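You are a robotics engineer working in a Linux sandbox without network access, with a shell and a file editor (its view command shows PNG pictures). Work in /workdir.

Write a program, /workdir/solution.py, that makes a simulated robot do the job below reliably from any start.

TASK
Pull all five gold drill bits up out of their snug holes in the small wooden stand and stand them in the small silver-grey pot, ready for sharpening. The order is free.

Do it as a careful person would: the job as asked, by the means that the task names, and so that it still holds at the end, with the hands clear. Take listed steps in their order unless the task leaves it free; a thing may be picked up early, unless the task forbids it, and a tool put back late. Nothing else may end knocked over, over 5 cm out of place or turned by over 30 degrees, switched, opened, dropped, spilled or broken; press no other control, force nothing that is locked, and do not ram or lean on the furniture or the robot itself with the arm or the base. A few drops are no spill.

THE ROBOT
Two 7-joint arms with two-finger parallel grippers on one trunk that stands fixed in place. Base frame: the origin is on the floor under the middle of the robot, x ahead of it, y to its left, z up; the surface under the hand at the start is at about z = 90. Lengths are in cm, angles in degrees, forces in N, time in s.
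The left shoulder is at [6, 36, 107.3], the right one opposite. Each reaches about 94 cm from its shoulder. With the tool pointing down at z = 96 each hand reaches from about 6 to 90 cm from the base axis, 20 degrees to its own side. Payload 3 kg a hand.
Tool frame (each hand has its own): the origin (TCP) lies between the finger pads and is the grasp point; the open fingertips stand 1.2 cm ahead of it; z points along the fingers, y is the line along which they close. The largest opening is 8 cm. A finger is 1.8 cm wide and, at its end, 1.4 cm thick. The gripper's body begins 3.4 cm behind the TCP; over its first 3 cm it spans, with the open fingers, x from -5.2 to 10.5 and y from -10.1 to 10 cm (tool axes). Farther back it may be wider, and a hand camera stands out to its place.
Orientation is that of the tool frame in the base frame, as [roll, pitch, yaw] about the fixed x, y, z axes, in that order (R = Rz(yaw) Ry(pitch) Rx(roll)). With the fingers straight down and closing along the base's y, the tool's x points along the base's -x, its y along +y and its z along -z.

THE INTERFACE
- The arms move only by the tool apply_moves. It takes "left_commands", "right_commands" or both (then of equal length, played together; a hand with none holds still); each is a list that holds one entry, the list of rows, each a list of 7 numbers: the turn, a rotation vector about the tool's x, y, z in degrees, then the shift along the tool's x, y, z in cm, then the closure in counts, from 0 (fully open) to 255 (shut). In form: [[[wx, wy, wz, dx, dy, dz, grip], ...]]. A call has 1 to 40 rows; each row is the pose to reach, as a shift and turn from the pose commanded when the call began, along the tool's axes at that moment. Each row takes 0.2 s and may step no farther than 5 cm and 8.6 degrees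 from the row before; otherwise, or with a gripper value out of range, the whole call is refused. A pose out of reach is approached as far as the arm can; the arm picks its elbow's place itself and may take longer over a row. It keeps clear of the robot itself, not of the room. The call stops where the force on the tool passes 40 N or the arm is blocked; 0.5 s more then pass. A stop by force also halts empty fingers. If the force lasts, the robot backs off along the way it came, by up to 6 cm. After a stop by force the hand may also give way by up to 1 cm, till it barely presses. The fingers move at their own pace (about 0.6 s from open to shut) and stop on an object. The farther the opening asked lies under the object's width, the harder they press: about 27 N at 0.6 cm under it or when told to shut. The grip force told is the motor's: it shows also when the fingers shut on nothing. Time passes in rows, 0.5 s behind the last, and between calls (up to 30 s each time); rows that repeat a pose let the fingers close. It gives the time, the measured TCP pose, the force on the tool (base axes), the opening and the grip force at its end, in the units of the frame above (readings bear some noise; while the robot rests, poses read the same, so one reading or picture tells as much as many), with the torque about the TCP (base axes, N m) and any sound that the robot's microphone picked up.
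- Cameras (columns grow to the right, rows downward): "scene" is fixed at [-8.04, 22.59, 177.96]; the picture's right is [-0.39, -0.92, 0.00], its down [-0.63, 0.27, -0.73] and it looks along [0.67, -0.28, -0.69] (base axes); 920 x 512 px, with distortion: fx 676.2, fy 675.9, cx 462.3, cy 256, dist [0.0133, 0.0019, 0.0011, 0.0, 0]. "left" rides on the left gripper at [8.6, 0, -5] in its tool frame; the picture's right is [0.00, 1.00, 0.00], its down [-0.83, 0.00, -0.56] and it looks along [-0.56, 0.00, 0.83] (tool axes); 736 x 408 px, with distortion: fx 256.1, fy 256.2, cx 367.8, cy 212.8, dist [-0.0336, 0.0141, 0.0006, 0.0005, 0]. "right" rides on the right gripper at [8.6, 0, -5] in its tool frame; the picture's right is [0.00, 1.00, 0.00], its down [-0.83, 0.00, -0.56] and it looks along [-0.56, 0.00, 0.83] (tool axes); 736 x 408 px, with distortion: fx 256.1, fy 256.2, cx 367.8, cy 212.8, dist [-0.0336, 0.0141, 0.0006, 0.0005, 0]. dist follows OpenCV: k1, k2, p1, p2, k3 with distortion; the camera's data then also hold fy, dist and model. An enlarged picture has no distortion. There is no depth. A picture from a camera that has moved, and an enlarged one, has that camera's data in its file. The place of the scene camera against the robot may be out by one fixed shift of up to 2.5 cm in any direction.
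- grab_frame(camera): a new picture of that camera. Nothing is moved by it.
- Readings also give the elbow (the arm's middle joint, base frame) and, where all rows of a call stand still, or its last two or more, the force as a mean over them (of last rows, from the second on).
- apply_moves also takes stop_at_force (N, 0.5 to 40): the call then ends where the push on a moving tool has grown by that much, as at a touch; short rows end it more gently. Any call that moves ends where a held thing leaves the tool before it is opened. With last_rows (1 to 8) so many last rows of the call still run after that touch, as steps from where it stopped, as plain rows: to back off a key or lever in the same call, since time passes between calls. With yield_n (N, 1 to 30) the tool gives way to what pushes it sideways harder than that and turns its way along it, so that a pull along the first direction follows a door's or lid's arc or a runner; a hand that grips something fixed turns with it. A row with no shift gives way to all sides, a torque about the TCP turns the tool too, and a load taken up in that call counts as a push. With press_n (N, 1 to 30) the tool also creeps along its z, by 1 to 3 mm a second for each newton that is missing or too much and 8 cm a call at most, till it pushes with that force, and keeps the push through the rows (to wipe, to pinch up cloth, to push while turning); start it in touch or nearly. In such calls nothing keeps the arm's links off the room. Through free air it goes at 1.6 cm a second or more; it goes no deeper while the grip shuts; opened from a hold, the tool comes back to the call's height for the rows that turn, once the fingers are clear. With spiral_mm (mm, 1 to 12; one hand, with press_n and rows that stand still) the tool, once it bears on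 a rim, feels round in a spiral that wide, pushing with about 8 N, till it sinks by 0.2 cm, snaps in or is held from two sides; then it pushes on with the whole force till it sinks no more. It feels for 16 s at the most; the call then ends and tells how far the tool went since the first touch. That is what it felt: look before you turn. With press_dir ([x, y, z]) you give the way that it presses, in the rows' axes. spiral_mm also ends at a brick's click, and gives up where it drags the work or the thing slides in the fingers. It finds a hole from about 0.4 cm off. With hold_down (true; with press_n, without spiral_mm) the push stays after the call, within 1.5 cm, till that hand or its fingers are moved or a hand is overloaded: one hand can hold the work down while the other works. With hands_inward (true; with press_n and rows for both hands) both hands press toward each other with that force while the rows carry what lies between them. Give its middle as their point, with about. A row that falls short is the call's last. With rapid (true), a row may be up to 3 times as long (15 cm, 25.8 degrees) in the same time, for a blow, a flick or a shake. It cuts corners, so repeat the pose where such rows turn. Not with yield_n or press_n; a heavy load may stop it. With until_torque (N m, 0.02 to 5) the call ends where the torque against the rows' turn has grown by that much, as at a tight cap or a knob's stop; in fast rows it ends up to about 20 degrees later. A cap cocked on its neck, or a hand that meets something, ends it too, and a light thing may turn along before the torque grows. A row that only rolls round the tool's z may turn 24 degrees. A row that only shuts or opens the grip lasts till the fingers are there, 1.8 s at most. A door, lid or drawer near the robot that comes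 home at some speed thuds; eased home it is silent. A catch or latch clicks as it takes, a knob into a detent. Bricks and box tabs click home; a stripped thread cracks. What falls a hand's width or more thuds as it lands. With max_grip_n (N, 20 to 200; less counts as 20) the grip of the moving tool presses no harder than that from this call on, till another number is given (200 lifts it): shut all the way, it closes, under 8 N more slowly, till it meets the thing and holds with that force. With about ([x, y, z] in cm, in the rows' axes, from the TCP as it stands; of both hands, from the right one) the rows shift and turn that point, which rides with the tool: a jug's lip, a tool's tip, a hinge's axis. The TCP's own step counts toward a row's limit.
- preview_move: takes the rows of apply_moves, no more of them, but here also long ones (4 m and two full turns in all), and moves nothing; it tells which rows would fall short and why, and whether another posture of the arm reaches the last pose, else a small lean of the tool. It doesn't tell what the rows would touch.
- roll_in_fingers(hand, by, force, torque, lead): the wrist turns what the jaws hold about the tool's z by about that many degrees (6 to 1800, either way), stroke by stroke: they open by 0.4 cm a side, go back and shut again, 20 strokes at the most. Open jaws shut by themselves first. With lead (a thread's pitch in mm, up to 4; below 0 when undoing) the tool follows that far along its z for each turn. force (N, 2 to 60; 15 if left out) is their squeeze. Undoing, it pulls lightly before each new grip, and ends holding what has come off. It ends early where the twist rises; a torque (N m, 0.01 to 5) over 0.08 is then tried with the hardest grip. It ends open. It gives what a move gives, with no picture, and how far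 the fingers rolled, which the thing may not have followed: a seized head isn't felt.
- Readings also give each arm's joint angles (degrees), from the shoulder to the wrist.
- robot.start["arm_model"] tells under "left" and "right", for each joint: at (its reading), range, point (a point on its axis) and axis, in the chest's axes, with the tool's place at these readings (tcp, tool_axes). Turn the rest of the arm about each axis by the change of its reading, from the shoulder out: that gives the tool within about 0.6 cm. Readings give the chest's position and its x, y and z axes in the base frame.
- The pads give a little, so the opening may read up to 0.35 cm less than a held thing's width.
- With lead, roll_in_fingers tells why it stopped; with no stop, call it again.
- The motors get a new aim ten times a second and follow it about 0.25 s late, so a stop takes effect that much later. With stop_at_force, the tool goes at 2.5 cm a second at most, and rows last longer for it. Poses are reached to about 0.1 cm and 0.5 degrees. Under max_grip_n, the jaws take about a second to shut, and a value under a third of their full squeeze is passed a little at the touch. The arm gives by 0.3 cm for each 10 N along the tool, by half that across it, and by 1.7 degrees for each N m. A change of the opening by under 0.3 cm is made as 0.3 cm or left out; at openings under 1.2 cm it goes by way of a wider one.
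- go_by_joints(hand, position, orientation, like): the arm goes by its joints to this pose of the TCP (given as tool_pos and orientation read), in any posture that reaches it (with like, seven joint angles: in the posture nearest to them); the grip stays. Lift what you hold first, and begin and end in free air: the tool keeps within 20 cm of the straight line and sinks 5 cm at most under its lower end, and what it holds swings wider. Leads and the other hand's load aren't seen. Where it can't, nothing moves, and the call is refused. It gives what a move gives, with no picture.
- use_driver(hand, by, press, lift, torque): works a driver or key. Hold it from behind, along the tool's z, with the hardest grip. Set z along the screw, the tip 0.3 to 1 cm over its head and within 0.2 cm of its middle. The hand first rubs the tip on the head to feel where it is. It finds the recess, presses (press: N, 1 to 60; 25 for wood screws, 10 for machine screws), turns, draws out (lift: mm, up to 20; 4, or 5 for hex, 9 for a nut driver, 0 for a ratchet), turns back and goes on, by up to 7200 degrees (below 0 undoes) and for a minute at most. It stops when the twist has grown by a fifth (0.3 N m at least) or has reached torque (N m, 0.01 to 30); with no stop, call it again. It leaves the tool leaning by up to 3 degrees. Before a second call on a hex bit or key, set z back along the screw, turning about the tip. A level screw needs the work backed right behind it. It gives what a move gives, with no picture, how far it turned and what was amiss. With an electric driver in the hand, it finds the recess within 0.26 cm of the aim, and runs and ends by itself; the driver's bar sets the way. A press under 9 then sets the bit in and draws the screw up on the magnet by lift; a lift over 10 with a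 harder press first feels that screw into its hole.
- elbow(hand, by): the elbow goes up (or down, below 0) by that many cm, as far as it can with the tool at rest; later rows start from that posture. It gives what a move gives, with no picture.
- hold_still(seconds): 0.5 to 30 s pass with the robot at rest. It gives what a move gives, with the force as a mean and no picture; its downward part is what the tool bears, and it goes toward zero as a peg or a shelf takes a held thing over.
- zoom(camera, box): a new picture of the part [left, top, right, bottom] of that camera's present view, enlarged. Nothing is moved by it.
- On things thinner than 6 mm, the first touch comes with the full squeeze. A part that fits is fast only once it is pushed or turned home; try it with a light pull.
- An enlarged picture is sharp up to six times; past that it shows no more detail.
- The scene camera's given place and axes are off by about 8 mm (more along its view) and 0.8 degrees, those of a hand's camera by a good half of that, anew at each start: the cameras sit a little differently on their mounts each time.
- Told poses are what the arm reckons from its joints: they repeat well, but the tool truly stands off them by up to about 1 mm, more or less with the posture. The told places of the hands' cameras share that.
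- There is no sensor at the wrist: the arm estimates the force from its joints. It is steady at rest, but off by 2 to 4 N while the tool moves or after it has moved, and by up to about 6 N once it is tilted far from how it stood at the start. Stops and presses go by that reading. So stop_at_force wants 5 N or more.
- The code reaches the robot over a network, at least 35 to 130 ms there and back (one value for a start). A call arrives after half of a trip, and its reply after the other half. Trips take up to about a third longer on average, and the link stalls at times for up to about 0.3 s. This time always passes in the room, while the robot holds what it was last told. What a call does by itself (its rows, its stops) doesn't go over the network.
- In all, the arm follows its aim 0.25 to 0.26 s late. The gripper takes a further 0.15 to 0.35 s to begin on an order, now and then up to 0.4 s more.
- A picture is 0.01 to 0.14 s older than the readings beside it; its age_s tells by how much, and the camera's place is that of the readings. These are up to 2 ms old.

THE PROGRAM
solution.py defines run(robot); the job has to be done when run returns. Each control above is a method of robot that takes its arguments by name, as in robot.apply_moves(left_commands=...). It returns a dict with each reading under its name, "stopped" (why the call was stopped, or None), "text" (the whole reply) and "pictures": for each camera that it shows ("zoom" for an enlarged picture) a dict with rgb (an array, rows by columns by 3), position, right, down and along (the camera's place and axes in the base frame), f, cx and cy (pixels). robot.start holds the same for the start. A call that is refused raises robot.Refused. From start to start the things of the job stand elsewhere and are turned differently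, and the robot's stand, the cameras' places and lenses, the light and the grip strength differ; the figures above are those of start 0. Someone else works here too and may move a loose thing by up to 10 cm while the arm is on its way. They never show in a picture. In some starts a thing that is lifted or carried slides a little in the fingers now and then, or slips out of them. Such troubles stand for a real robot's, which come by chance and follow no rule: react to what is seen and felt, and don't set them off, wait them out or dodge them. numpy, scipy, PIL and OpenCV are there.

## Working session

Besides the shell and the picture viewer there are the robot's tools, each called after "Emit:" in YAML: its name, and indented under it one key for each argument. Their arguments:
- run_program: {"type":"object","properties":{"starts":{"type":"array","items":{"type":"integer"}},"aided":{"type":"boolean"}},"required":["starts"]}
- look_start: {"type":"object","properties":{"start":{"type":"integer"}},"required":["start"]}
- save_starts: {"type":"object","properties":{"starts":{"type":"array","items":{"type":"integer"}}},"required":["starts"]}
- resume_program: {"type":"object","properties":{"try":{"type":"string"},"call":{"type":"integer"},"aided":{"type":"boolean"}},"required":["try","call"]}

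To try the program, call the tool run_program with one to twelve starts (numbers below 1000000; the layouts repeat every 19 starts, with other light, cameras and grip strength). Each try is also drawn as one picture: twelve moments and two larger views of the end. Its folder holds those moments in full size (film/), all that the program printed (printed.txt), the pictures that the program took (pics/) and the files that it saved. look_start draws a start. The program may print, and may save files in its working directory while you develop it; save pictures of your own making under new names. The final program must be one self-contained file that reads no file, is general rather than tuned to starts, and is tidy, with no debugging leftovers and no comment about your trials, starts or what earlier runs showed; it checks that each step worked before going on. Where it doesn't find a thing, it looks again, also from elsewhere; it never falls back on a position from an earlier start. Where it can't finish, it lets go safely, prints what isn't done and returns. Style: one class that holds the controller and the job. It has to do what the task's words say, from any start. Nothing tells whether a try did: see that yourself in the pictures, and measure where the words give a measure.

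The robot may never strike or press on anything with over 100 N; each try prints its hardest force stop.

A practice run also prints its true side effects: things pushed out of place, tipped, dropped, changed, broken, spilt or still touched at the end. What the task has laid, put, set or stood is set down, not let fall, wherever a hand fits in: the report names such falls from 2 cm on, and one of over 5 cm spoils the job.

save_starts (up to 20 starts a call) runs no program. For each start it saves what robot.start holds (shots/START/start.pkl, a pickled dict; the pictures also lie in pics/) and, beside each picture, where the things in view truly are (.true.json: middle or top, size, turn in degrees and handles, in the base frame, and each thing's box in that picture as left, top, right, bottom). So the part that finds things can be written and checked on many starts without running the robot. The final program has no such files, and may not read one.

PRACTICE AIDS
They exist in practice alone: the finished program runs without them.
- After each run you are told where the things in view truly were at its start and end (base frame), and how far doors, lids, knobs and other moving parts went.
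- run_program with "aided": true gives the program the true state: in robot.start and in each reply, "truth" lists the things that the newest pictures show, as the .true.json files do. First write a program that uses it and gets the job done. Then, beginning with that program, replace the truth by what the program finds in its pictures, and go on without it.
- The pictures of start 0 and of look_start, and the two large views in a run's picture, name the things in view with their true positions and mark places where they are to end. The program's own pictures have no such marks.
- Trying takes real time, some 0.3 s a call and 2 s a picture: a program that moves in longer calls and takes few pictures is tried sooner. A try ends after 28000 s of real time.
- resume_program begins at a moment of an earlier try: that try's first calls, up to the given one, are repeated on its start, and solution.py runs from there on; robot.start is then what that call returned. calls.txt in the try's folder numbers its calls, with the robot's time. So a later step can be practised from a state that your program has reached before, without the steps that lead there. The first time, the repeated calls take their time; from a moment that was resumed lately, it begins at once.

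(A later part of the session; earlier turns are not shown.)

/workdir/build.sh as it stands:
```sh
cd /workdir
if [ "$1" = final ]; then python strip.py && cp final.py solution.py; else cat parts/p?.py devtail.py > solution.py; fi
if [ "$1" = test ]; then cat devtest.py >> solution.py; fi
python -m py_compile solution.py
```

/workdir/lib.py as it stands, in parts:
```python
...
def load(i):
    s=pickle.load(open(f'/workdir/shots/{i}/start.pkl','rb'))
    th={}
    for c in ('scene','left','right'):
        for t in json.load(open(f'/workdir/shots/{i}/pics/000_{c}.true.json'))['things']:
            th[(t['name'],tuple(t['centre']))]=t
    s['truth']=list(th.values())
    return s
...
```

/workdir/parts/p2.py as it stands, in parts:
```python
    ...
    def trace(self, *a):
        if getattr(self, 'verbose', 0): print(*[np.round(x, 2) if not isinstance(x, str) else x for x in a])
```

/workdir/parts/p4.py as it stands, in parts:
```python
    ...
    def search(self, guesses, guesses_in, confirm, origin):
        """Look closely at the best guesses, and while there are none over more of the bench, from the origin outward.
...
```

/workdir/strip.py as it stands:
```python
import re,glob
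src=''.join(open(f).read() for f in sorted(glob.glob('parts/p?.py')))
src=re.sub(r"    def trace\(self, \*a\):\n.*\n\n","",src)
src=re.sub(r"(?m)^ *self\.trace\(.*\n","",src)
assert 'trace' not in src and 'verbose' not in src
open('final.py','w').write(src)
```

Emit:
run_program:
  starts: [204,212,213,214,215,216,217,218,219,221,222,224]

```text
start 204: the program ran to its end; ended at 345 s after 178 calls; force stops 0; side effects: none; picture: runs/035_start204/film.png
truly, at the start (base frame, cm): drill bit middle [75.0, -22.0, 97.5], turned -90.0 degrees; brush pot middle [50.8, 1.6, 94.3], turned -51.0 degrees; drill bit middle [75.0, -19.0, 97.1], turned -90.0 degrees; drill bit middle [75.0, -16.0, 96.7], turned -90.0 degrees; drill bit middle [75.0, -13.0, 96.3], turned -90.0 degrees; drill bit middle [75.0, -10.0, 95.9], turned -90.0 degrees; drill press chuck middle [45.0, -45.0, 125.9], turned to 0.0 degrees (shut 0.0, open 360.0); chuck guard middle [42.4, -44.9, 127.3], turned to 0.0 degrees (shut 0.0, open 100.0); sisal buffing wheel middle [45.0, -6.0, 106.0], turned to 0.0 degrees (shut 0.0, open 360.0); cotton buffing wheel middle [45.0, 36.0, 106.0], turned to 0.0 degrees (shut 0.0, open 360.0); plain steel plate middle [30.0, -17.0, 90.5], turned -94.0 degrees; buffing machine switch middle [36.4, 15.0, 95.2], turned to -0.0 degrees (shut 0.0, open 50.0); door knob middle [28.0, -5.0, 92.4], turned -90.0 degrees; compound box middle [70.0, 17.0, 92.0], turned -82.0 degrees
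truly, at the end (base frame, cm): drill bit middle [52.6, 1.1, 97.1], turned -154.0 degrees; brush pot middle [50.8, 1.6, 94.3], turned -51.0 degrees; drill bit middle [52.4, 2.0, 96.6], turned -83.0 degrees; drill bit middle [51.0, 3.6, 96.4], turned -175.0 degrees; drill bit middle [51.3, 2.2, 95.5], turned -148.0 degrees; drill bit middle [51.3, 2.9, 95.4], turned -5.0 degrees; cotton buffing wheel middle [45.0, 36.0, 106.0], turned to 0.0 degrees (shut 0.0, open 360.0); wire wheel middle [45.0, 58.0, 106.0], turned to 0.0 degrees (shut 0.0, open 360.0); sisal buffing wheel middle [45.0, -6.0, 106.0], turned to 0.0 degrees (shut 0.0, open 360.0); shop rag middle [73.0, 45.0, 90.3], its own corners [[65.4, 50.4, 90.1], [65.4, 49.8, 90.3], [65.8, 49.9, 90.4], [66.1, 50.3, 90.6]], 27% lying open; compound box middle [70.0, 17.0, 92.0], turned -82.0 degrees; hex bar middle [29.0, 45.0, 90.9], turned -92.0 degrees; drill press chuck middle [45.0, -45.0, 125.9], turned to 0.0 degrees (shut 0.0, open 360.0)
truly, parts that move: drill press chuck turns from 0 (shut) to 360 (open) degrees: 0 at the start, 0 to 0 on the way, 0 at the end; chuck guard turns from 0 (shut) to 100 (open) degrees: 0 at the start, 0 to 0 on the way, 0 at the end; sisal buffing wheel turns from 0 (shut) to 360 (open) degrees: 0 at the start, 0 to 0 on the way, 0 at the end; cotton buffing wheel turns from 0 (shut) to 360 (open) degrees: 0 at the start, 0 to 0 on the way, 0 at the end; buffing machine switch turns from 0 (shut) to 50 (open) degrees: -0 at the start, -0 to -0 on the way, -0 at the end; wire wheel turns from 0 (shut) to 360 (open) degrees: 0 at the start, 0 to 0 on the way, 0 at the end
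Trouble: a bit slipped out of the fingers
Trouble: a bit slipped out of the fingers
Done: all five bits stand in the pot.
t=345 cpu=96 calls=179

start 212: the program ran to its end; ended at 278 s after 173 calls; force stops 0; side effects: none; picture: runs/035_start212/film.png
truly, at the start (base frame, cm): drill bit middle [80.0, 23.0, 97.5], turned -90.0 degrees; brush pot middle [31.8, 16.2, 94.3], turned 2.0 degrees; drill bit middle [80.0, 26.0, 97.1], turned -90.0 degrees; drill bit middle [80.0, 29.0, 96.7], turned -90.0 degrees; drill bit middle [80.0, 32.0, 96.3], turned -90.0 degrees; drill bit middle [80.0, 35.0, 95.9], turned -90.0 degrees; chuck guard middle [47.4, 0.1, 127.3], turned to 0.0 degrees (shut 0.0, open 100.0); drill press chuck middle [50.0, 0.0, 125.9], turned to 0.0 degrees (shut 0.0, open 360.0); drill press quill middle [50.0, 0.0, 136.0], slid to -0.0 (shut -0.1, open 6.2); sisal buffing wheel middle [50.0, 39.0, 106.0], turned to 0.0 degrees (shut 0.0, open 360.0); door knob middle [33.0, 40.0, 92.4], turned -90.0 degrees; buffing machine switch middle [41.4, 60.0, 95.2], turned to -0.0 degrees (shut 0.0, open 50.0); plain steel plate middle [35.0, 28.0, 90.5], turned -94.0 degrees; drilled steel plate middle [34.0, -23.0, 90.5], turned -93.0 degrees; tapper slider middle [47.0, -43.0, 115.6], slid to 0.04 (shut 0.0, open 4.1)
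truly, at the end (base frame, cm): drill bit middle [33.3, 16.2, 97.1], turned -176.0 degrees; brush pot middle [31.8, 16.2, 94.3], turned 2.0 degrees; drill bit middle [31.3, 17.7, 96.7], turned -46.0 degrees; drill bit middle [31.1, 14.8, 96.3], turned -157.0 degrees; drill bit middle [32.9, 17.1, 95.9], turned 178.0 degrees; drill bit middle [30.9, 16.4, 95.2], turned -167.0 degrees; sisal buffing wheel middle [50.0, 39.0, 106.0], turned to 0.0 degrees (shut 0.0, open 360.0); drill press chuck middle [50.0, 0.0, 125.9], turned to 0.0 degrees (shut 0.0, open 360.0); chuck guard middle [47.4, 0.1, 127.3], turned to 0.0 degrees (shut 0.0, open 100.0); drill press quill middle [50.0, 0.0, 136.0], slid to -0.0 (shut -0.1, open 6.2); tapper slider middle [47.0, -43.0, 115.6], slid to 0.04 (shut 0.0, open 4.1); tapper spindle middle [48.0, -43.0, 115.1], slid to 0.0 (shut 0.0, open 1.2); tapper crank middle [48.0, -47.5, 120.0], turned to 0.0 degrees (shut 0.0, open 360.0); plain steel plate middle [35.0, 28.0, 90.5], turned -94.0 degrees; door knob middle [33.0, 40.0, 92.4], turned -90.0 degrees
truly, parts that move: chuck guard turns from 0 (shut) to 100 (open) degrees: 0 at the start, 0 to 0 on the way, 0 at the end; drill press chuck turns from 0 (shut) to 360 (open) degrees: 0 at the start, 0 to 0 on the way, 0 at the end; drill press quill slides from -1 (shut) to 62 (open) mm: -0 at the start, -0 to -0 on the way, -0 at the end; sisal buffing wheel turns from 0 (shut) to 360 (open) degrees: 0 at the start, 0 to 0 on the way, 0 at the end; buffing machine switch turns from 0 (shut) to 50 (open) degrees: -0 at the start, -0 to -0 on the way, -0 at the end; tapper slider slides from 0 (shut) to 41 (open) mm: 0.4 at the start, 0.4 to 0.4 on the way, 0.4 at the end; tapper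 crank turns from 0 (shut) to 360 (open) degrees: 0 at the start, 0 to 0 on the way, 0 at the end; tapper spindle slides from 0 (shut) to 12 (open) mm: 0 at the start, 0 to 0 on the way, 0 at the end
Done: all five bits stand in the pot.
t=278 cpu=45 calls=174

start 213: the program ran to its end; ended at 248 s after 131 calls; force stops 0; side effects: none; picture: runs/035_start213/film.png
truly, at the start (base frame, cm): drill bit middle [51.6, -82.7, 97.5], turned -135.0 degrees; brush pot middle [29.8, -60.7, 94.3], turned 55.0 degrees; drill bit middle [53.8, -80.6, 97.1], turned -135.0 degrees; drill bit middle [55.9, -78.5, 96.7], turned -135.0 degrees; drill bit middle [58.0, -76.4, 96.3], turned -135.0 degrees; drill bit middle [60.1, -74.2, 95.9], turned -135.0 degrees; sisal buffing wheel middle [41.7, -50.2, 106.0], turned to 0.0 degrees (shut 0.0, open 360.0); cotton buffing wheel middle [71.4, -20.5, 106.0], turned to 0.0 degrees (shut 0.0, open 360.0); door knob middle [30.4, -37.5, 92.4], turned -135.0 degrees; hex bar middle [66.5, -2.8, 90.9], turned -137.0 degrees; buffing machine switch middle [50.5, -29.2, 95.2], turned to -0.0 degrees (shut 0.0, open 50.0); wire wheel middle [87.0, -4.9, 106.0], turned to 0.0 degrees (shut 0.0, open 360.0); plain steel plate middle [23.3, -47.4, 90.5], turned -138.0 degrees; chuck guard middle [12.3, -75.9, 127.3], turned to 0.0 degrees (shut 0.0, open 100.0); drill press chuck middle [14.2, -77.8, 125.9], turned to 0.0 degrees (shut 0.0, open 360.0)
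truly, at the end (base frame, cm): drill bit middle [31.4, -60.6, 96.9], turned -41.0 degrees; brush pot middle [29.8, -60.7, 94.3], turned 55.0 degrees; drill bit middle [28.7, -59.7, 96.5], turned -82.0 degrees; drill bit middle [30.3, -59.5, 96.0], turned -179.0 degrees; drill bit middle [30.1, -61.8, 95.6], turned -93.0 degrees; drill bit middle [29.8, -60.3, 95.3], turned -110.0 degrees; sisal buffing wheel middle [41.7, -50.2, 106.0], turned to 0.0 degrees (shut 0.0, open 360.0); drill press chuck middle [14.2, -77.8, 125.9], turned to 0.0 degrees (shut 0.0, open 360.0); chuck guard middle [12.3, -75.9, 127.3], turned to 0.0 degrees (shut 0.0, open 100.0); cotton buffing wheel middle [71.4, -20.5, 106.0], turned to 0.0 degrees (shut 0.0, open 360.0); hex bar middle [66.5, -2.8, 90.9], turned -137.0 degrees; wire wheel middle [87.0, -4.9, 106.0], turned to 0.0 degrees (shut 0.0, open 360.0); buffing machine switch middle [50.5, -29.2, 95.2], turned to -0.0 degrees (shut 0.0, open 50.0); plain steel plate middle [23.3, -47.4, 90.5], turned -138.0 degrees
truly, parts that move: sisal buffing wheel turns from 0 (shut) to 360 (open) degrees: 0 at the start, 0 to 0 on the way, 0 at the end; cotton buffing wheel turns from 0 (shut) to 360 (open) degrees: 0 at the start, 0 to 0 on the way, 0 at the end; buffing machine switch turns from 0 (shut) to 50 (open) degrees: -0 at the start, -0 to -0 on the way, -0 at the end; wire wheel turns from 0 (shut) to 360 (open) degrees: 0 at the start, 0 to 0 on the way, 0 at the end; chuck guard turns from 0 (shut) to 100 (open) degrees: 0 at the start, 0 to 0 on the way, 0 at the end; drill press chuck turns from 0 (shut) to 360 (open) degrees: 0 at the start, 0 to 0 on the way, 0 at the end
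Done: all five bits stand in the pot.
t=248 cpu=36 calls=132

start 214: the program ran to its end; ended at 260 s after 154 calls; force stops 0; side effects: none; picture: runs/035_start214/film.png
truly, at the start (base frame, cm): drill bit middle [61.5, 72.8, 97.5], turned -45.0 degrees; brush pot middle [56.7, 57.8, 94.3], turned 95.0 degrees; drill bit middle [59.4, 75.0, 97.1], turned -45.0 degrees; drill bit middle [57.3, 77.1, 96.7], turned -45.0 degrees; drill bit middle [55.2, 79.2, 96.3], turned -45.0 degrees; drill bit middle [53.0, 81.3, 95.9], turned -45.0 degrees; sisal buffing wheel middle [29.0, 62.9, 106.0], turned to 0.0 degrees (shut 0.0, open 360.0); chuck guard middle [54.7, 33.5, 127.3], turned to 0.0 degrees (shut 0.0, open 100.0); drill press chuck middle [56.6, 35.4, 125.9], turned to 0.0 degrees (shut 0.0, open 360.0); drill press quill middle [56.6, 35.4, 136.0], slid to -0.0 (shut -0.1, open 6.2); door knob middle [16.3, 51.6, 92.4], turned -45.0 degrees; compound box middle [30.4, 96.9, 92.0], turned -37.0 degrees; tapper slider middle [84.9, 2.9, 115.6], slid to 0.04 (shut 0.0, open 4.1); drilled steel plate middle [61.5, 7.8, 90.5], turned -48.0 degrees; tapper crank middle [88.7, 0.4, 120.0], turned to 0.0 degrees (shut 0.0, open 360.0); plain steel plate middle [26.2, 44.5, 90.5], turned -48.0 degrees
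truly, at the end (base frame, cm): drill bit middle [56.1, 56.6, 97.1], turned -72.0 degrees; brush pot middle [56.7, 57.8, 94.3], turned 95.0 degrees; drill bit middle [55.2, 57.7, 96.7], turned -57.0 degrees; drill bit middle [57.9, 56.8, 96.3], turned -70.0 degrees; drill bit middle [55.8, 59.2, 95.9], turned -40.0 degrees; drill bit middle [57.9, 58.6, 95.5], turned -77.0 degrees; chuck guard middle [54.7, 33.5, 127.3], turned to 0.0 degrees (shut 0.0, open 100.0); drill press quill middle [56.6, 35.4, 136.0], slid to -0.0 (shut -0.1, open 6.2); drill press chuck middle [56.6, 35.4, 125.9], turned to 0.0 degrees (shut 0.0, open 360.0); sisal buffing wheel middle [29.0, 62.9, 106.0], turned to 0.0 degrees (shut 0.0, open 360.0); fluid bottle middle [57.7, 81.3, 161.0], turned -48.0 degrees; tape roll middle [51.4, 91.6, 154.2], turned -44.0 degrees; tapper slider middle [84.9, 2.9, 115.6], slid to 0.04 (shut 0.0, open 4.1); drilled steel plate middle [61.5, 7.8, 90.5], turned -48.0 degrees; tapper crank middle [88.7, 0.4, 120.0], turned to 0.0 degrees (shut 0.0, open 360.0); tape roll middle [41.3, 101.5, 154.2], turned -45.0 degrees
truly, parts that move: sisal buffing wheel turns from 0 (shut) to 360 (open) degrees: 0 at the start, 0 to 0 on the way, 0 at the end; chuck guard turns from 0 (shut) to 100 (open) degrees: 0 at the start, 0 to 0 on the way, 0 at the end; drill press chuck turns from 0 (shut) to 360 (open) degrees: 0 at the start, 0 to 0 on the way, 0 at the end; drill press quill slides from -1 (shut) to 62 (open) mm: -0 at the start, -0 to -0 on the way, -0 at the end; tapper slider slides from 0 (shut) to 41 (open) mm: 0.4 at the start, 0.4 to 0.4 on the way, 0.4 at the end; tapper crank turns from 0 (shut) to 360 (open) degrees: 0 at the start, 0 to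 0 on the way, 0 at the end; drill press speed dial turns from 0 (shut) to 120 (open) degrees: 0 at the start, 0 to 0 on the way, 0 at the end; tapper spindle slides from 0 (shut) to 12 (open) mm: 0 at the start, 0 to 0 on the way, 0 at the end
Done: all five bits stand in the pot.
t=260 cpu=35 calls=155

start 215: the program ran to its end; ended at 234 s after 127 calls; force stops 0; side effects: none; picture: runs/035_start215/film.png
truly, at the start (base frame, cm): drill bit middle [75.0, -22.0, 97.5], turned -90.0 degrees; brush pot middle [62.1, -12.0, 94.3], turned -162.0 degrees; drill bit middle [75.0, -19.0, 97.1], turned -90.0 degrees; drill bit middle [75.0, -16.0, 96.7], turned -90.0 degrees; drill bit middle [75.0, -13.0, 96.3], turned -90.0 degrees; drill bit middle [75.0, -10.0, 95.9], turned -90.0 degrees; chuck guard middle [42.4, -44.9, 127.3], turned to 0.0 degrees (shut 0.0, open 100.0); drill press chuck middle [45.0, -45.0, 125.9], turned to 0.0 degrees (shut 0.0, open 360.0); sisal buffing wheel middle [45.0, -6.0, 106.0], turned to 0.0 degrees (shut 0.0, open 360.0); plain steel plate middle [30.0, -17.0, 90.5], turned -94.0 degrees; buffing machine switch middle [36.4, 15.0, 95.2], turned to -0.0 degrees (shut 0.0, open 50.0); cotton buffing wheel middle [45.0, 36.0, 106.0], turned to 0.0 degrees (shut 0.0, open 360.0); door knob middle [28.0, -5.0, 92.4], turned -90.0 degrees; compound box middle [70.0, 17.0, 92.0], turned -82.0 degrees
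truly, at the end (base frame, cm): drill bit middle [61.0, -11.2, 97.1], turned -81.0 degrees; brush pot middle [62.1, -12.0, 94.3], turned -162.0 degrees; drill bit middle [62.3, -13.6, 96.7], turned 6.0 degrees; drill bit middle [60.8, -12.9, 96.3], turned -160.0 degrees; drill bit middle [62.5, -10.8, 95.9], turned -47.0 degrees; drill bit middle [63.8, -12.1, 95.5], turned -84.0 degrees; sisal buffing wheel middle [45.0, -6.0, 106.0], turned to 0.0 degrees (shut 0.0, open 360.0); cotton buffing wheel middle [45.0, 36.0, 106.0], turned to 0.0 degrees (shut 0.0, open 360.0); wire wheel middle [45.0, 58.0, 106.0], turned to 0.0 degrees (shut 0.0, open 360.0); buffing machine switch middle [36.4, 15.0, 95.2], turned to -0.0 degrees (shut 0.0, open 50.0); compound box middle [70.0, 17.0, 92.0], turned -82.0 degrees; plain steel plate middle [30.0, -17.0, 90.5], turned -94.0 degrees; drill press chuck middle [45.0, -45.0, 125.9], turned to 0.0 degrees (shut 0.0, open 360.0)
truly, parts that move: chuck guard turns from 0 (shut) to 100 (open) degrees: 0 at the start, 0 to 0 on the way, 0 at the end; drill press chuck turns from 0 (shut) to 360 (open) degrees: 0 at the start, 0 to 0 on the way, 0 at the end; sisal buffing wheel turns from 0 (shut) to 360 (open) degrees: 0 at the start, 0 to 0 on the way, 0 at the end; buffing machine switch turns from 0 (shut) to 50 (open) degrees: -0 at the start, -0 to -0 on the way, -0 at the end; cotton buffing wheel turns from 0 (shut) to 360 (open) degrees: 0 at the start, 0 to 0 on the way, 0 at the end; wire wheel turns from 0 (shut) to 360 (open) degrees: 0 at the start, 0 to 0 on the way, 0 at the end
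Done: all five bits stand in the pot.
t=234 cpu=33 calls=128

start 216: the program ran to its end; ended at 276 s after 159 calls; force stops 0; side effects: none; picture: runs/035_start216/film.png
truly, at the start (base frame, cm): drill bit middle [75.0, 8.0, 97.5], turned -90.0 degrees; brush pot middle [46.8, 13.7, 94.3], turned 53.0 degrees; drill bit middle [75.0, 11.0, 97.1], turned -90.0 degrees; drill bit middle [75.0, 14.0, 96.7], turned -90.0 degrees; drill bit middle [75.0, 17.0, 96.3], turned -90.0 degrees; drill bit middle [75.0, 20.0, 95.9], turned -90.0 degrees; chuck guard middle [42.4, -14.9, 127.3], turned to 0.0 degrees (shut 0.0, open 100.0); drill press chuck middle [45.0, -15.0, 125.9], turned to 0.0 degrees (shut 0.0, open 360.0); drill press quill middle [45.0, -15.0, 136.0], slid to -0.0 (shut -0.1, open 6.2); sisal buffing wheel middle [45.0, 24.0, 106.0], turned to 0.0 degrees (shut 0.0, open 360.0); buffing machine switch middle [36.4, 45.0, 95.2], turned to -0.0 degrees (shut 0.0, open 50.0); door knob middle [28.0, 25.0, 92.4], turned -90.0 degrees; cotton buffing wheel middle [45.0, 66.0, 106.0], turned to 0.0 degrees (shut 0.0, open 360.0)
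truly, at the end (base frame, cm): drill bit middle [45.3, 13.7, 97.1], turned 65.0 degrees; brush pot middle [46.8, 13.7, 94.3], turned 53.0 degrees; drill bit middle [46.0, 12.9, 96.3], turned -155.0 degrees; drill bit middle [45.8, 15.0, 96.3], turned -97.0 degrees; drill bit middle [46.7, 11.9, 95.9], turned -116.0 degrees; drill bit middle [48.3, 13.1, 95.5], turned -105.0 degrees; sisal buffing wheel middle [45.0, 24.0, 106.0], turned to 0.0 degrees (shut 0.0, open 360.0); tapper crank middle [43.0, -62.5, 120.0], turned to 0.0 degrees (shut 0.0, open 360.0); tapper slider middle [42.0, -58.0, 115.6], slid to 0.04 (shut 0.0, open 4.1); tapper spindle middle [43.0, -58.0, 115.1], slid to 0.0 (shut 0.0, open 1.2); drill press chuck middle [45.0, -15.0, 125.9], turned to 0.0 degrees (shut 0.0, open 360.0); chuck guard middle [42.4, -14.9, 127.3], turned to 0.0 degrees (shut 0.0, open 100.0); compound box middle [70.0, 47.0, 92.0], turned -82.0 degrees
truly, parts that move: chuck guard turns from 0 (shut) to 100 (open) degrees: 0 at the start, 0 to 0 on the way, 0 at the end; drill press chuck turns from 0 (shut) to 360 (open) degrees: 0 at the start, 0 to 0 on the way, 0 at the end; drill press quill slides from -1 (shut) to 62 (open) mm: -0 at the start, -0 to -0 on the way, -0 at the end; sisal buffing wheel turns from 0 (shut) to 360 (open) degrees: 0 at the start, 0 to 0 on the way, 0 at the end; buffing machine switch turns from 0 (shut) to 50 (open) degrees: -0 at the start, -0 to -0 on the way, -0 at the end; cotton buffing wheel turns from 0 (shut) to 360 (open) degrees: 0 at the start, 0 to 0 on the way, 0 at the end; tapper crank turns from 0 (shut) to 360 (open) degrees: 0 at the start, 0 to 0 on the way, 0 at the end; tapper slider slides from 0 (shut)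 to 41 (open) mm: 0.4 at the start, 0.4 to 0.4 on the way, 0.4 at the end
Done: all five bits stand in the pot.
t=275 cpu=44 calls=160

start 217: the program ran to its end; ended at 237 s after 131 calls; force stops 0; side effects: none; picture: runs/035_start217/film.png
truly, at the start (base frame, cm): drill bit middle [75.0, 18.0, 97.5], turned -90.0 degrees; brush pot middle [47.3, 20.5, 94.3], turned -78.0 degrees; drill bit middle [75.0, 21.0, 97.1], turned -90.0 degrees; drill bit middle [75.0, 24.0, 96.7], turned -90.0 degrees; drill bit middle [75.0, 27.0, 96.3], turned -90.0 degrees; drill bit middle [75.0, 30.0, 95.9], turned -90.0 degrees; spray can middle [83.0, -37.0, 100.0], turned -90.0 degrees; oil bottle middle [75.0, -27.0, 98.5], turned -90.0 degrees; sisal buffing wheel middle [45.0, 34.0, 106.0], turned to 0.0 degrees (shut 0.0, open 360.0); cotton buffing wheel middle [45.0, 76.0, 106.0], turned to 0.0 degrees (shut 0.0, open 360.0); compound box middle [70.0, 57.0, 92.0], turned -82.0 degrees; aluminum strip middle [67.8, -70.6, 90.1], turned -10.0 degrees
truly, at the end (base frame, cm): drill bit middle [46.4, 21.8, 97.1], turned 144.0 degrees; brush pot middle [47.3, 20.5, 94.3], turned -78.0 degrees; drill bit middle [48.2, 21.4, 96.7], turned -92.0 degrees; drill bit middle [45.6, 20.3, 96.3], turned -49.0 degrees; drill bit middle [47.0, 18.9, 95.9], turned -146.0 degrees; drill bit middle [48.8, 19.9, 95.5], turned -123.0 degrees; spray can middle [83.0, -37.0, 100.0], turned -90.0 degrees; oil bottle middle [75.0, -27.0, 98.5], turned -90.0 degrees; drill press chuck middle [45.0, -5.0, 125.9], turned to 0.0 degrees (shut 0.0, open 360.0); drill press quill middle [45.0, -5.0, 136.0], slid to -0.0 (shut -0.1, open 6.2); chuck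 guard middle [42.4, -4.9, 127.3], turned to 0.0 degrees (shut 0.0, open 100.0); sisal buffing wheel middle [45.0, 34.0, 106.0], turned to 0.0 degrees (shut 0.0, open 360.0); tapper crank middle [43.0, -52.5, 120.0], turned to 0.0 degrees (shut 0.0, open 360.0); aluminum strip middle [67.8, -70.6, 90.1], turned -10.0 degrees
truly, parts that move: sisal buffing wheel turns from 0 (shut) to 360 (open) degrees: 0 at the start, 0 to 0 on the way, 0 at the end; cotton buffing wheel turns from 0 (shut) to 360 (open) degrees: 0 at the start, 0 to 0 on the way, 0 at the end; tapper slider slides from 0 (shut) to 41 (open) mm: 0.4 at the start, 0.4 to 0.4 on the way, 0.4 at the end; tapper crank turns from 0 (shut) to 360 (open) degrees: 0 at the start, 0 to 0 on the way, 0 at the end; drill press chuck turns from 0 (shut) to 360 (open) degrees: 0 at the start, 0 to 0 on the way, 0 at the end; chuck guard turns from 0 (shut) to 100 (open) degrees: 0 at the start, 0 to 0 on the way, 0 at the end; drill press quill slides from -1 (shut) to 62 (open) mm: -0 at the start, -0 to -0 on the way, -0 at the end
Done: all five bits stand in the pot.
t=237 cpu=38 calls=132

start 218: the program ran to its end; ended at 245 s after 137 calls; force stops 0; side effects: none; picture: runs/035_start218/film.png
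truly, at the start (base frame, cm): drill bit middle [80.0, 23.0, 97.5], turned -90.0 degrees; brush pot middle [42.8, 22.3, 94.3], turned 82.0 degrees; drill bit middle [80.0, 26.0, 97.1], turned -90.0 degrees; drill bit middle [80.0, 29.0, 96.7], turned -90.0 degrees; drill bit middle [80.0, 32.0, 96.3], turned -90.0 degrees; drill bit middle [80.0, 35.0, 95.9], turned -90.0 degrees; chuck guard middle [47.4, 0.1, 127.3], turned to 0.0 degrees (shut 0.0, open 100.0); drill press chuck middle [50.0, 0.0, 125.9], turned to 0.0 degrees (shut 0.0, open 360.0); drill press quill middle [50.0, 0.0, 136.0], slid to -0.0 (shut -0.1, open 6.2); sisal buffing wheel middle [50.0, 39.0, 106.0], turned to 0.0 degrees (shut 0.0, open 360.0); door knob middle [33.0, 40.0, 92.4], turned -90.0 degrees; plain steel plate middle [35.0, 28.0, 90.5], turned -94.0 degrees; buffing machine switch middle [41.4, 60.0, 95.2], turned to -0.0 degrees (shut 0.0, open 50.0)
truly, at the end (base frame, cm): drill bit middle [41.6, 21.7, 97.1], turned -131.0 degrees; brush pot middle [42.8, 22.3, 94.3], turned 82.0 degrees; drill bit middle [41.7, 23.3, 96.7], turned -23.0 degrees; drill bit middle [42.8, 20.8, 96.3], turned -124.0 degrees; drill bit middle [43.7, 23.6, 95.9], turned -69.0 degrees; drill bit middle [44.3, 21.8, 95.5], turned -107.0 degrees; sisal buffing wheel middle [50.0, 39.0, 106.0], turned to 0.0 degrees (shut 0.0, open 360.0); drill press chuck middle [50.0, 0.0, 125.9], turned to 0.0 degrees (shut 0.0, open 360.0); chuck guard middle [47.4, 0.1, 127.3], turned to 0.0 degrees (shut 0.0, open 100.0); drill press quill middle [50.0, 0.0, 136.0], slid to -0.0 (shut -0.1, open 6.2); tapper slider middle [47.0, -43.0, 115.6], slid to 0.04 (shut 0.0, open 4.1); tapper spindle middle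 [48.0, -43.0, 115.1], slid to 0.0 (shut 0.0, open 1.2); plain steel plate middle [35.0, 28.0, 90.5], turned -94.0 degrees; tapper crank middle [48.0, -47.5, 120.0], turned to 0.0 degrees (shut 0.0, open 360.0); door knob middle [33.0, 40.0, 92.4], turned -90.0 degrees
truly, parts that move: chuck guard turns from 0 (shut) to 100 (open) degrees: 0 at the start, 0 to 0 on the way, 0 at the end; drill press chuck turns from 0 (shut) to 360 (open) degrees: 0 at the start, 0 to 0 on the way, 0 at the end; drill press quill slides from -1 (shut) to 62 (open) mm: -0 at the start, -0 to -0 on the way, -0 at the end; sisal buffing wheel turns from 0 (shut) to 360 (open) degrees: 0 at the start, 0 to 0 on the way, 0 at the end; buffing machine switch turns from 0 (shut) to 50 (open) degrees: -0 at the start, -0 to -0 on the way, -0 at the end; tapper slider slides from 0 (shut) to 41 (open) mm: 0.4 at the start, 0.4 to 0.4 on the way, 0.4 at the end; tapper crank turns from 0 (shut) to 360 (open) degrees: 0 at the start, 0 to 0 on the way, 0 at the end; tapper spindle slides from 0 (shut) to 12 (open) mm: 0 at the start, 0 to 0 on the way, 0 at the end
Done: all five bits stand in the pot.
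t=244 cpu=42 calls=138

start 219: the program ran to its end; ended at 323 s after 169 calls; force stops 0; side effects: none; picture: runs/035_start219/film.png
truly, at the start (base frame, cm): drill bit middle [75.6, 65.8, 97.5], turned -45.0 degrees; brush pot middle [52.2, 25.7, 94.3], turned 132.0 degrees; drill bit middle [73.5, 67.9, 97.1], turned -45.0 degrees; drill bit middle [71.4, 70.0, 96.7], turned -45.0 degrees; drill bit middle [69.3, 72.2, 96.3], turned -45.0 degrees; drill bit middle [67.1, 74.3, 95.9], turned -45.0 degrees; sisal buffing wheel middle [43.1, 55.9, 106.0], turned to 0.0 degrees (shut 0.0, open 360.0); chuck guard middle [68.8, 26.5, 127.3], turned to 0.0 degrees (shut 0.0, open 100.0); drill press chuck middle [70.7, 28.3, 125.9], turned to 0.0 degrees (shut 0.0, open 360.0); drill press switch middle [65.3, 22.9, 144.2], turned to -0.0 degrees (shut 0.0, open 50.0); drill press quill middle [70.7, 28.3, 136.0], slid to -0.0 (shut -0.1, open 6.2); buffing machine switch middle [22.2, 64.6, 95.2], turned to -0.0 degrees (shut 0.0, open 50.0); door knob middle [30.4, 44.6, 92.4], turned -45.0 degrees; drill press speed dial middle [69.0, 37.1, 143.0], turned to 0.0 degrees (shut 0.0, open 120.0); drilled steel plate middle [75.7, 0.7, 90.5], turned -48.0 degrees; plain steel plate middle [40.3, 37.5, 90.5], turned -48.0 degrees
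truly, at the end (base frame, cm): drill bit middle [52.3, 24.1, 96.9], turned 11.0 degrees; brush pot middle [52.2, 25.7, 94.3], turned 132.0 degrees; drill bit middle [53.2, 27.0, 96.7], turned 4.0 degrees; drill bit middle [51.1, 24.8, 96.1], turned 4.0 degrees; drill bit middle [51.2, 26.8, 95.9], turned -129.0 degrees; drill bit middle [50.6, 25.4, 95.6], turned -13.0 degrees; chuck guard middle [68.8, 26.5, 127.3], turned to 0.0 degrees (shut 0.0, open 100.0); drill press chuck middle [70.7, 28.3, 125.9], turned to 0.0 degrees (shut 0.0, open 360.0); sisal buffing wheel middle [43.1, 55.9, 106.0], turned to 0.0 degrees (shut 0.0, open 360.0); drill press switch middle [65.3, 22.9, 144.2], turned to -0.0 degrees (shut 0.0, open 50.0); plain steel plate middle [40.3, 37.5, 90.5], turned -48.0 degrees; door knob middle [30.4, 44.6, 92.4], turned -45.0 degrees
truly, parts that move: sisal buffing wheel turns from 0 (shut) to 360 (open) degrees: 0 at the start, 0 to 0 on the way, 0 at the end; chuck guard turns from 0 (shut) to 100 (open) degrees: 0 at the start, 0 to 0 on the way, 0 at the end; drill press chuck turns from 0 (shut) to 360 (open) degrees: 0 at the start, 0 to 0 on the way, 0 at the end; drill press switch turns from 0 (shut) to 50 (open) degrees: -0 at the start, -0 to -0 on the way, -0 at the end; drill press quill slides from -1 (shut) to 62 (open) mm: -0 at the start, -0 to -0 on the way, -0 at the end; buffing machine switch turns from 0 (shut) to 50 (open) degrees: -0 at the start, -0 to -0 on the way, -0 at the end; drill press speed dial turns from 0 (shut) to 120 (open) degrees: 0 at the start, 0 to 0 on the way, 0 at the end
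Done: all five bits stand in the pot.
t=323 cpu=62 calls=170

start 221: the program ran to its end; ended at 272 s after 142 calls; force stops 0; side effects: none; picture: runs/035_start221/film.png
truly, at the start (base frame, cm): drill bit middle [-2.0, -105.0, 97.5], turned -180.0 degrees; brush pot middle [21.6, -80.5, 94.3], turned -165.0 degrees; drill bit middle [1.0, -105.0, 97.1], turned -180.0 degrees; drill bit middle [4.0, -105.0, 96.7], turned -180.0 degrees; drill bit middle [7.0, -105.0, 96.3], turned -180.0 degrees; drill bit middle [10.0, -105.0, 95.9], turned -180.0 degrees; sisal buffing wheel middle [14.0, -75.0, 106.0], turned to 0.0 degrees (shut 0.0, open 360.0); door knob middle [15.0, -58.0, 92.4], turned 180.0 degrees; plain steel plate middle [3.0, -60.0, 90.5], turned 177.0 degrees; buffing machine switch middle [35.0, -66.4, 95.2], turned to -0.0 degrees (shut 0.0, open 50.0)
truly, at the end (base frame, cm): drill bit middle [21.9, -81.9, 97.1], turned 100.0 degrees; brush pot middle [21.6, -80.5, 94.3], turned -165.0 degrees; drill bit middle [23.0, -82.0, 96.8], turned 92.0 degrees; drill bit middle [20.9, -81.5, 96.1], turned 10.0 degrees; drill bit middle [22.0, -79.4, 95.7], turned 98.0 degrees; drill bit middle [20.9, -79.8, 95.2], turned 100.0 degrees; sisal buffing wheel middle [14.0, -75.0, 106.0], turned to 0.0 degrees (shut 0.0, open 360.0); buffing machine switch middle [35.0, -66.4, 95.2], turned to -0.0 degrees (shut 0.0, open 50.0); compound box middle [37.0, -100.0, 92.0], turned -172.0 degrees; cotton buffing wheel middle [56.0, -75.0, 106.0], turned to 0.0 degrees (shut 0.0, open 360.0)
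truly, parts that move: sisal buffing wheel turns from 0 (shut) to 360 (open) degrees: 0 at the start, 0 to 0 on the way, 0 at the end; buffing machine switch turns from 0 (shut) to 50 (open) degrees: -0 at the start, -0 to -0 on the way, -0 at the end; cotton buffing wheel turns from 0 (shut) to 360 (open) degrees: 0 at the start, 0 to 0 on the way, 0 at the end; drill press chuck turns from 0 (shut) to 360 (open) degrees: 0 at the start, 0 to 0 on the way, 0 at the end; drill press speed dial turns from 0 (shut) to 120 (open) degrees: 0 at the start, 0 to 0 on the way, 0 at the end; chuck guard turns from 0 (shut) to 100 (open) degrees: 0 at the start, 0 to 0 on the way, 0 at the end; drill press quill slides from -1 (shut) to 62 (open) mm: -0 at the start, -0 to -0 on the way, -0 at the end
Done: all five bits stand in the pot.
t=272 cpu=64 calls=143

start 222: the program ran to its end; ended at 322 s after 167 calls; force stops 0; side effects: none; picture: runs/035_start222/film.png
truly, at the start (base frame, cm): drill bit middle [75.7, 58.7, 97.5], turned -45.0 degrees; brush pot middle [42.4, 43.8, 94.3], turned -82.0 degrees; drill bit middle [73.5, 60.8, 97.1], turned -45.0 degrees; drill bit middle [71.4, 62.9, 96.7], turned -45.0 degrees; drill bit middle [69.3, 65.1, 96.3], turned -45.0 degrees; drill bit middle [67.2, 67.2, 95.9], turned -45.0 degrees; sisal buffing wheel middle [43.1, 48.8, 106.0], turned to 0.0 degrees (shut 0.0, open 360.0); drill press switch middle [65.3, 15.8, 144.2], turned to -0.0 degrees (shut 0.0, open 50.0); chuck guard middle [68.8, 19.4, 127.3], turned to 0.0 degrees (shut 0.0, open 100.0); drill press chuck middle [70.7, 21.2, 125.9], turned to 0.0 degrees (shut 0.0, open 360.0); drill press quill middle [70.7, 21.2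, 136.0], slid to -0.0 (shut -0.1, open 6.2); door knob middle [30.4, 37.5, 92.4], turned -45.0 degrees; plain steel plate middle [40.3, 30.4, 90.5], turned -48.0 degrees; drill press feed lever middle [77.9, 13.8, 148.7], turned to -0.0 degrees (shut 0.0, open 80.0); compound box middle [44.5, 82.7, 92.0], turned -37.0 degrees
truly, at the end (base frame, cm): drill bit middle [41.1, 42.3, 97.1], turned 127.0 degrees; brush pot middle [42.4, 43.8, 94.3], turned -82.0 degrees; drill bit middle [42.1, 42.9, 96.4], turned 147.0 degrees; drill bit middle [43.8, 44.2, 96.2], turned 91.0 degrees; drill bit middle [42.6, 42.6, 95.7], turned 135.0 degrees; drill bit middle [43.6, 42.1, 95.6], turned 80.0 degrees; sisal buffing wheel middle [43.1, 48.8, 106.0], turned to 0.0 degrees (shut 0.0, open 360.0); chuck guard middle [68.8, 19.4, 127.3], turned to 0.0 degrees (shut 0.0, open 100.0); drill press chuck middle [70.7, 21.2, 125.9], turned to 0.0 degrees (shut 0.0, open 360.0); plain steel plate middle [40.3, 30.4, 90.5], turned -48.0 degrees; door knob middle [30.4, 37.5, 92.4], turned -45.0 degrees
truly, parts that move: sisal buffing wheel turns from 0 (shut) to 360 (open) degrees: 0 at the start, 0 to 0 on the way, 0 at the end; drill press switch turns from 0 (shut) to 50 (open) degrees: -0 at the start, -0 to -0 on the way, -0 at the end; chuck guard turns from 0 (shut) to 100 (open) degrees: 0 at the start, 0 to 0 on the way, 0 at the end; drill press chuck turns from 0 (shut) to 360 (open) degrees: 0 at the start, 0 to 0 on the way, 0 at the end; drill press quill slides from -1 (shut) to 62 (open) mm: -0 at the start, -0 to -0 on the way, -0 at the end; drill press feed lever turns from 0 (shut) to 80 (open) degrees: -0 at the start, -0 to -0 on the way, -0 at the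 end; buffing machine switch turns from 0 (shut) to 50 (open) degrees: -0 at the start, -0 to -0 on the way, -0 at the end
Done: all five bits stand in the pot.
t=322 cpu=76 calls=168

start 224: the program ran to its end; ended at 352 s after 192 calls; force stops 0; side effects: none; picture: runs/035_start224/film.png
truly, at the start (base frame, cm): drill bit middle [54.4, 79.9, 97.5], turned -45.0 degrees; brush pot middle [17.4, 69.4, 94.3], turned 105.0 degrees; drill bit middle [52.3, 82.0, 97.1], turned -45.0 degrees; drill bit middle [50.2, 84.2, 96.7], turned -45.0 degrees; drill bit middle [48.0, 86.3, 96.3], turned -45.0 degrees; drill bit middle [45.9, 88.4, 95.9], turned -45.0 degrees; drill press chuck middle [49.5, 42.4, 125.9], turned to 0.0 degrees (shut 0.0, open 360.0); chuck guard middle [47.6, 40.6, 127.3], turned to 0.0 degrees (shut 0.0, open 100.0); sisal buffing wheel middle [21.9, 70.0, 106.0], turned to 0.0 degrees (shut 0.0, open 360.0); tapper slider middle [77.8, 10.0, 115.6], slid to 0.04 (shut 0.0, open 4.1); tapper crank middle [81.7, 7.5, 120.0], turned to 0.0 degrees (shut 0.0, open 360.0); drilled steel plate middle [54.4, 14.9, 90.5], turned -48.0 degrees; plain steel plate middle [19.1, 51.6, 90.5], turned -48.0 degrees; door knob middle [9.2, 58.7, 92.4], turned -45.0 degrees
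truly, at the end (base frame, cm): drill bit middle [16.1, 68.4, 96.9], turned -41.0 degrees; brush pot middle [17.4, 69.4, 94.3], turned 105.0 degrees; drill bit middle [15.7, 69.9, 96.6], turned -37.0 degrees; drill bit middle [16.6, 70.2, 96.0], turned -16.0 degrees; drill bit middle [17.4, 70.6, 95.6], turned -27.0 degrees; drill bit middle [18.2, 70.1, 95.3], turned 14.0 degrees; cotton buffing wheel middle [-7.8, 99.7, 106.0], turned to 0.0 degrees (shut 0.0, open 360.0); sisal buffing wheel middle [21.9, 70.0, 106.0], turned to 0.0 degrees (shut 0.0, open 360.0); buffing machine switch middle [0.9, 78.7, 95.2], turned to -0.0 degrees (shut 0.0, open 50.0); tapper slider middle [77.8, 10.0, 115.6], slid to 0.04 (shut 0.0, open 4.1); chuck guard middle [47.6, 40.6, 127.3], turned to 0.0 degrees (shut 0.0, open 100.0); tapper crank middle [81.7, 7.5, 120.0], turned to 0.0 degrees (shut 0.0, open 360.0); drilled steel plate middle [54.4, 14.9, 90.5], turned -48.0 degrees; drill press chuck middle [49.5, 42.4, 125.9], turned to 0.0 degrees (shut 0.0, open 360.0); door knob middle [9.2, 58.7, 92.4], turned -45.0 degrees; compound box middle [23.3, 104.0, 92.0], turned -37.0 degrees
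truly, parts that move: drill press chuck turns from 0 (shut) to 360 (open) degrees: 0 at the start, 0 to 0 on the way, 0 at the end; chuck guard turns from 0 (shut) to 100 (open) degrees: 0 at the start, 0 to 0 on the way, 0 at the end; sisal buffing wheel turns from 0 (shut) to 360 (open) degrees: 0 at the start, 0 to 0 on the way, 0 at the end; tapper slider slides from 0 (shut) to 41 (open) mm: 0.4 at the start, 0.4 to 0.4 on the way, 0.4 at the end; tapper crank turns from 0 (shut) to 360 (open) degrees: 0 at the start, 0 to 0 on the way, 0 at the end; buffing machine switch turns from 0 (shut) to 50 (open) degrees: -0 at the start, -0 to -0 on the way, -0 at the end; cotton buffing wheel turns from 0 (shut) to 360 (open) degrees: 0 at the start, 0 to 0 on the way, 0 at the end; tapper spindle slides from 0 (shut) to 12 (open) mm: 0 at the start, 0 to 0 on the way, 0 at the end
Done: all five bits stand in the pot.
t=352 cpu=74 calls=193
```

```bash
cd /workdir && cat > t_scan.py <<'E'
import sys,glob,pickle,re,numpy as np
for d in sorted(glob.glob('runs/%03d_*'%int(sys.argv[1]))):
    L=pickle.load(open(d+'/log.pkl','rb'))['log']; ev=[]
    for k,(n,a,o) in enumerate(L):
        if isinstance(o,str) or n=='grab_frame': continue
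        ev+=['%d %s'%(k,l[:70]) for l in o.get('text','').splitlines() if re.search('leant|thud|sound|heard',l)]
    T=open(d+'/trace.txt').read().splitlines()
    downs={}
    for l in T:
        p=l.split()
        if p[2]=='grip': g=p[0]
        if p[2]=='down': downs[g]=p[4]
    print(d[5:],list(downs.values()),[l[:60] for l in T if 'STOP' in l and 'held thing' not in l],ev)
E
python t_scan.py 35; python t_scan.py 34 | cut -c1-330; cat devtest.py; sh build.sh test
```

```text
035_start204 ['1.19', '0.11', '0.04', '1.61', '0.04'] [] []
035_start212 ['0.02', '0.07', '0.0', '0.08', '1.54'] [] []
035_start213 ['0.03', '0.05', '0.04', '0.4', '0.02'] [] []
035_start214 ['0.04', '0.01', '0.04', '1.26', '1.41'] [] []
035_start215 ['-0.03', '0.02', '-0.03', '0.02', '0.44'] [] []
035_start216 ['0.11', '0.01', '0.04', '0.12', '0.44'] [] []
035_start217 ['0.07', '0.02', '0.06', '0.05', '1.62'] [] []
035_start218 ['0.05', '0.02', '0.02', '0.02', '1.32'] [] []
035_start219 ['0.02', '0.01', '0.06', '-0.01', '-0.02'] [] []
035_start221 ['0.02', '-0.02', '1.42', '0.87', '1.58'] [] []
035_start222 ['0.04', '0.03', '0.13', '0.14', '0.02'] [] []
035_start224 ['3.85', '3.92', '3.02', '3.56', '1.1'] [] []
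034_start200 ['0.12', '0.09', '0.01', '0.05', '0.13'] [] []
034_start201 ['0.07', '0.04', '0.06', '0.05', '1.4'] [] []
034_start202 ['-0.06', '2.65', '0.06', '0.02', '-0.01'] [] []
034_start203 ['0.09', '0.04', '0.19', '0.01', '0.23'] [] []
034_start204 [] [] []
034_start205 ['3.91', '3.93', '3.94', '1.4', '0.05'] [] []
034_start206 ['0.01', '-0.04', '0.04', '1.11', '0.71'] [] []
034_start207 ['-0.01', '0.03', '0.06', '0.0', '1.47'] [] []
034_start208 ['0.08', '0.01', '0.06', '0.05', '0.03'] [] []
034_start209 ['0.08', '-0.01', '0.05', '0.52', '0.04'] [] []
034_start210 ['0.02', '0.0', '0.04', '0.74', '0.51'] [] []
034_start211 ['0.02', '0.04', '0.08', '8.52', '0.05', '0.49'] ['200 STOP apply_moves stopped in row 3 (left hand): it sank a', '229 STOP go_by_joints stopped (left hand): the arm was block', '233 STOP go_by_joints stopped (left hand): the arm was block'] ['110 heard: thud', '229 the left upper arm leant on something, up to 37 N'

_take = BitMover.take
def _take_drop(s, bit):
    first = "dropped" not in bit and bit["where"] == "stand"
    _take(s, bit)
    if first and bit["post"] in _DROPS:
        bit["dropped"] = True
        rng = np.random.default_rng(int(abs(s.bench_place[:2]).sum() * 10) + bit["post"] + _SEED)
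        plan = s.plan_standing(bit, bit["in_hand"]); route = s.find_route(plan["posture"], 3.0)
        qs = np.vstack([np.linspace(a, b, 10) for a, b in zip([s.joints()] + route, route)])
        s.travel(qs[int(len(qs) * rng.uniform(0.15, 0.85))])
        s.trace("FORCED DROP at", s.tool()[:3, 3])
        s.robot.apply_moves(**{s.hand + "_commands": [[[0, 0, 0, 0, 0, 0, 190]] * 4 + [[0, 0, 0, 0, 0, 0, 255]] * 4]})
        s.play(np.zeros((3, 6)))
BitMover.take = _take_drop
_DROPS, _SEED = (3, 1), 0
_take2 = BitMover.take
def _take_move(s, bit):
    _take2(s, bit)
    if bit["post"] in _MOVES and "moved" not in bit:
        bit["moved"] = True
        rng = np.random.default_rng(int(abs(s.bench_place[:2]).sum() * 10) + bit["post"] + _SEED)
        while True:
            a = rng.uniform(0, 6.28); p = s.pot + rng.uniform(1.5, 10) * np.array([np.cos(a), np.sin(a)])
            if s.distance(np.array([[*p, 97], [*p, 104.]]), s.room_map).min() > 4.5: break
        s.trace("FORCED MOVE", s.pot, p); s.set_pot(p)
BitMover.take = _take_move
_MOVES = (4, 1)
_DROPS, _SEED = (2,), 5
_MOVES = ()
_pt = BitMover.plan_transfer
def _pt2(s, bit):
    if _PUSH and bit["where"] == "bench" and "pushed" not in bit:
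        bit["pushed"] = True; return None
    return _pt(s, bit)
BitMover.plan_transfer = _pt2
_PUSH = False
```

```bash
cd /workdir && ls && cat build.sh && wc -l parts/*.py solution.py
```

```text
__pycache__
armmodel.py
build.sh
cams.py
det.py
devtail.py
devtest.py
e1.py
e2.py
e3.py
e4.py
e5.py
e6.py
e7.py
e8.py
ed.py
final.py
first.pkl
first3.pkl
handviews.pkl
lib.py
mk_heldset.py
mk_potset.py
mk_rimcrops.py
mk_rimset.py
moved.py
ov1.py
ov2.py
ov3.py
overlay.py
parts
parts_old1
parts_old2
parts_old3
parts_old4
parts_old5
phys0.pkl
pics
plan_dev.py
potfit.py
pv.py
rep.py
rimcrops.pkl
rimset.pkl
runs
shots
sm.py
solution.py
standfit.py
start0
strip.py
summ.py
summ2.py
survey0.pkl
survey1.pkl
t_box.py
t_box2.py
t_box3.py
t_box4.py
t_calls.py
t_count.py
t_count2.py
t_elb.py
t_first.py
t_first2.py
t_first3.py
t_first4.py
t_first5.py
t_flat.py
t_h211.py
t_held.py
t_heldset.py
t_heldset2.py
t_heldset3.py
t_lean.py
t_leant.py
t_leant2.py
t_like.py
t_like2.py
t_like3.py
t_loose.py
t_loose2.py
t_loose3.py
t_low.py
t_mounts.py
t_near.py
t_park.py
t_pick.py
t_plan.py
t_pot.py
t_potset.py
t_potshow.py
t_push.py
t_ref.py
t_ref2.py
t_ref3.py
t_ref4.py
t_ref5.py
t_refit.py
t_rim.py
t_rim2.py
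t_rim3.py
t_rod.py
t_route.py
t_scan.py
t_slip.py
t_slips.py
t_spot.py
t_st.py
t_stand.py
t_stop.py
t_stop2.py
t_stray.py
tr.py
tri.py
cd /workdir
if [ "$1" = final ]; then python strip.py && cp final.py solution.py; else cat parts/p?.py devtail.py > solution.py; fi
if [ "$1" = test ]; then cat devtest.py >> solution.py; fi
python -m py_compile solution.py
   163 parts/p0.py
   207 parts/p1.py
   474 parts/p2.py
   241 parts/p3.py
   616 parts/p4.py
  1766 solution.py
  3467 total
```

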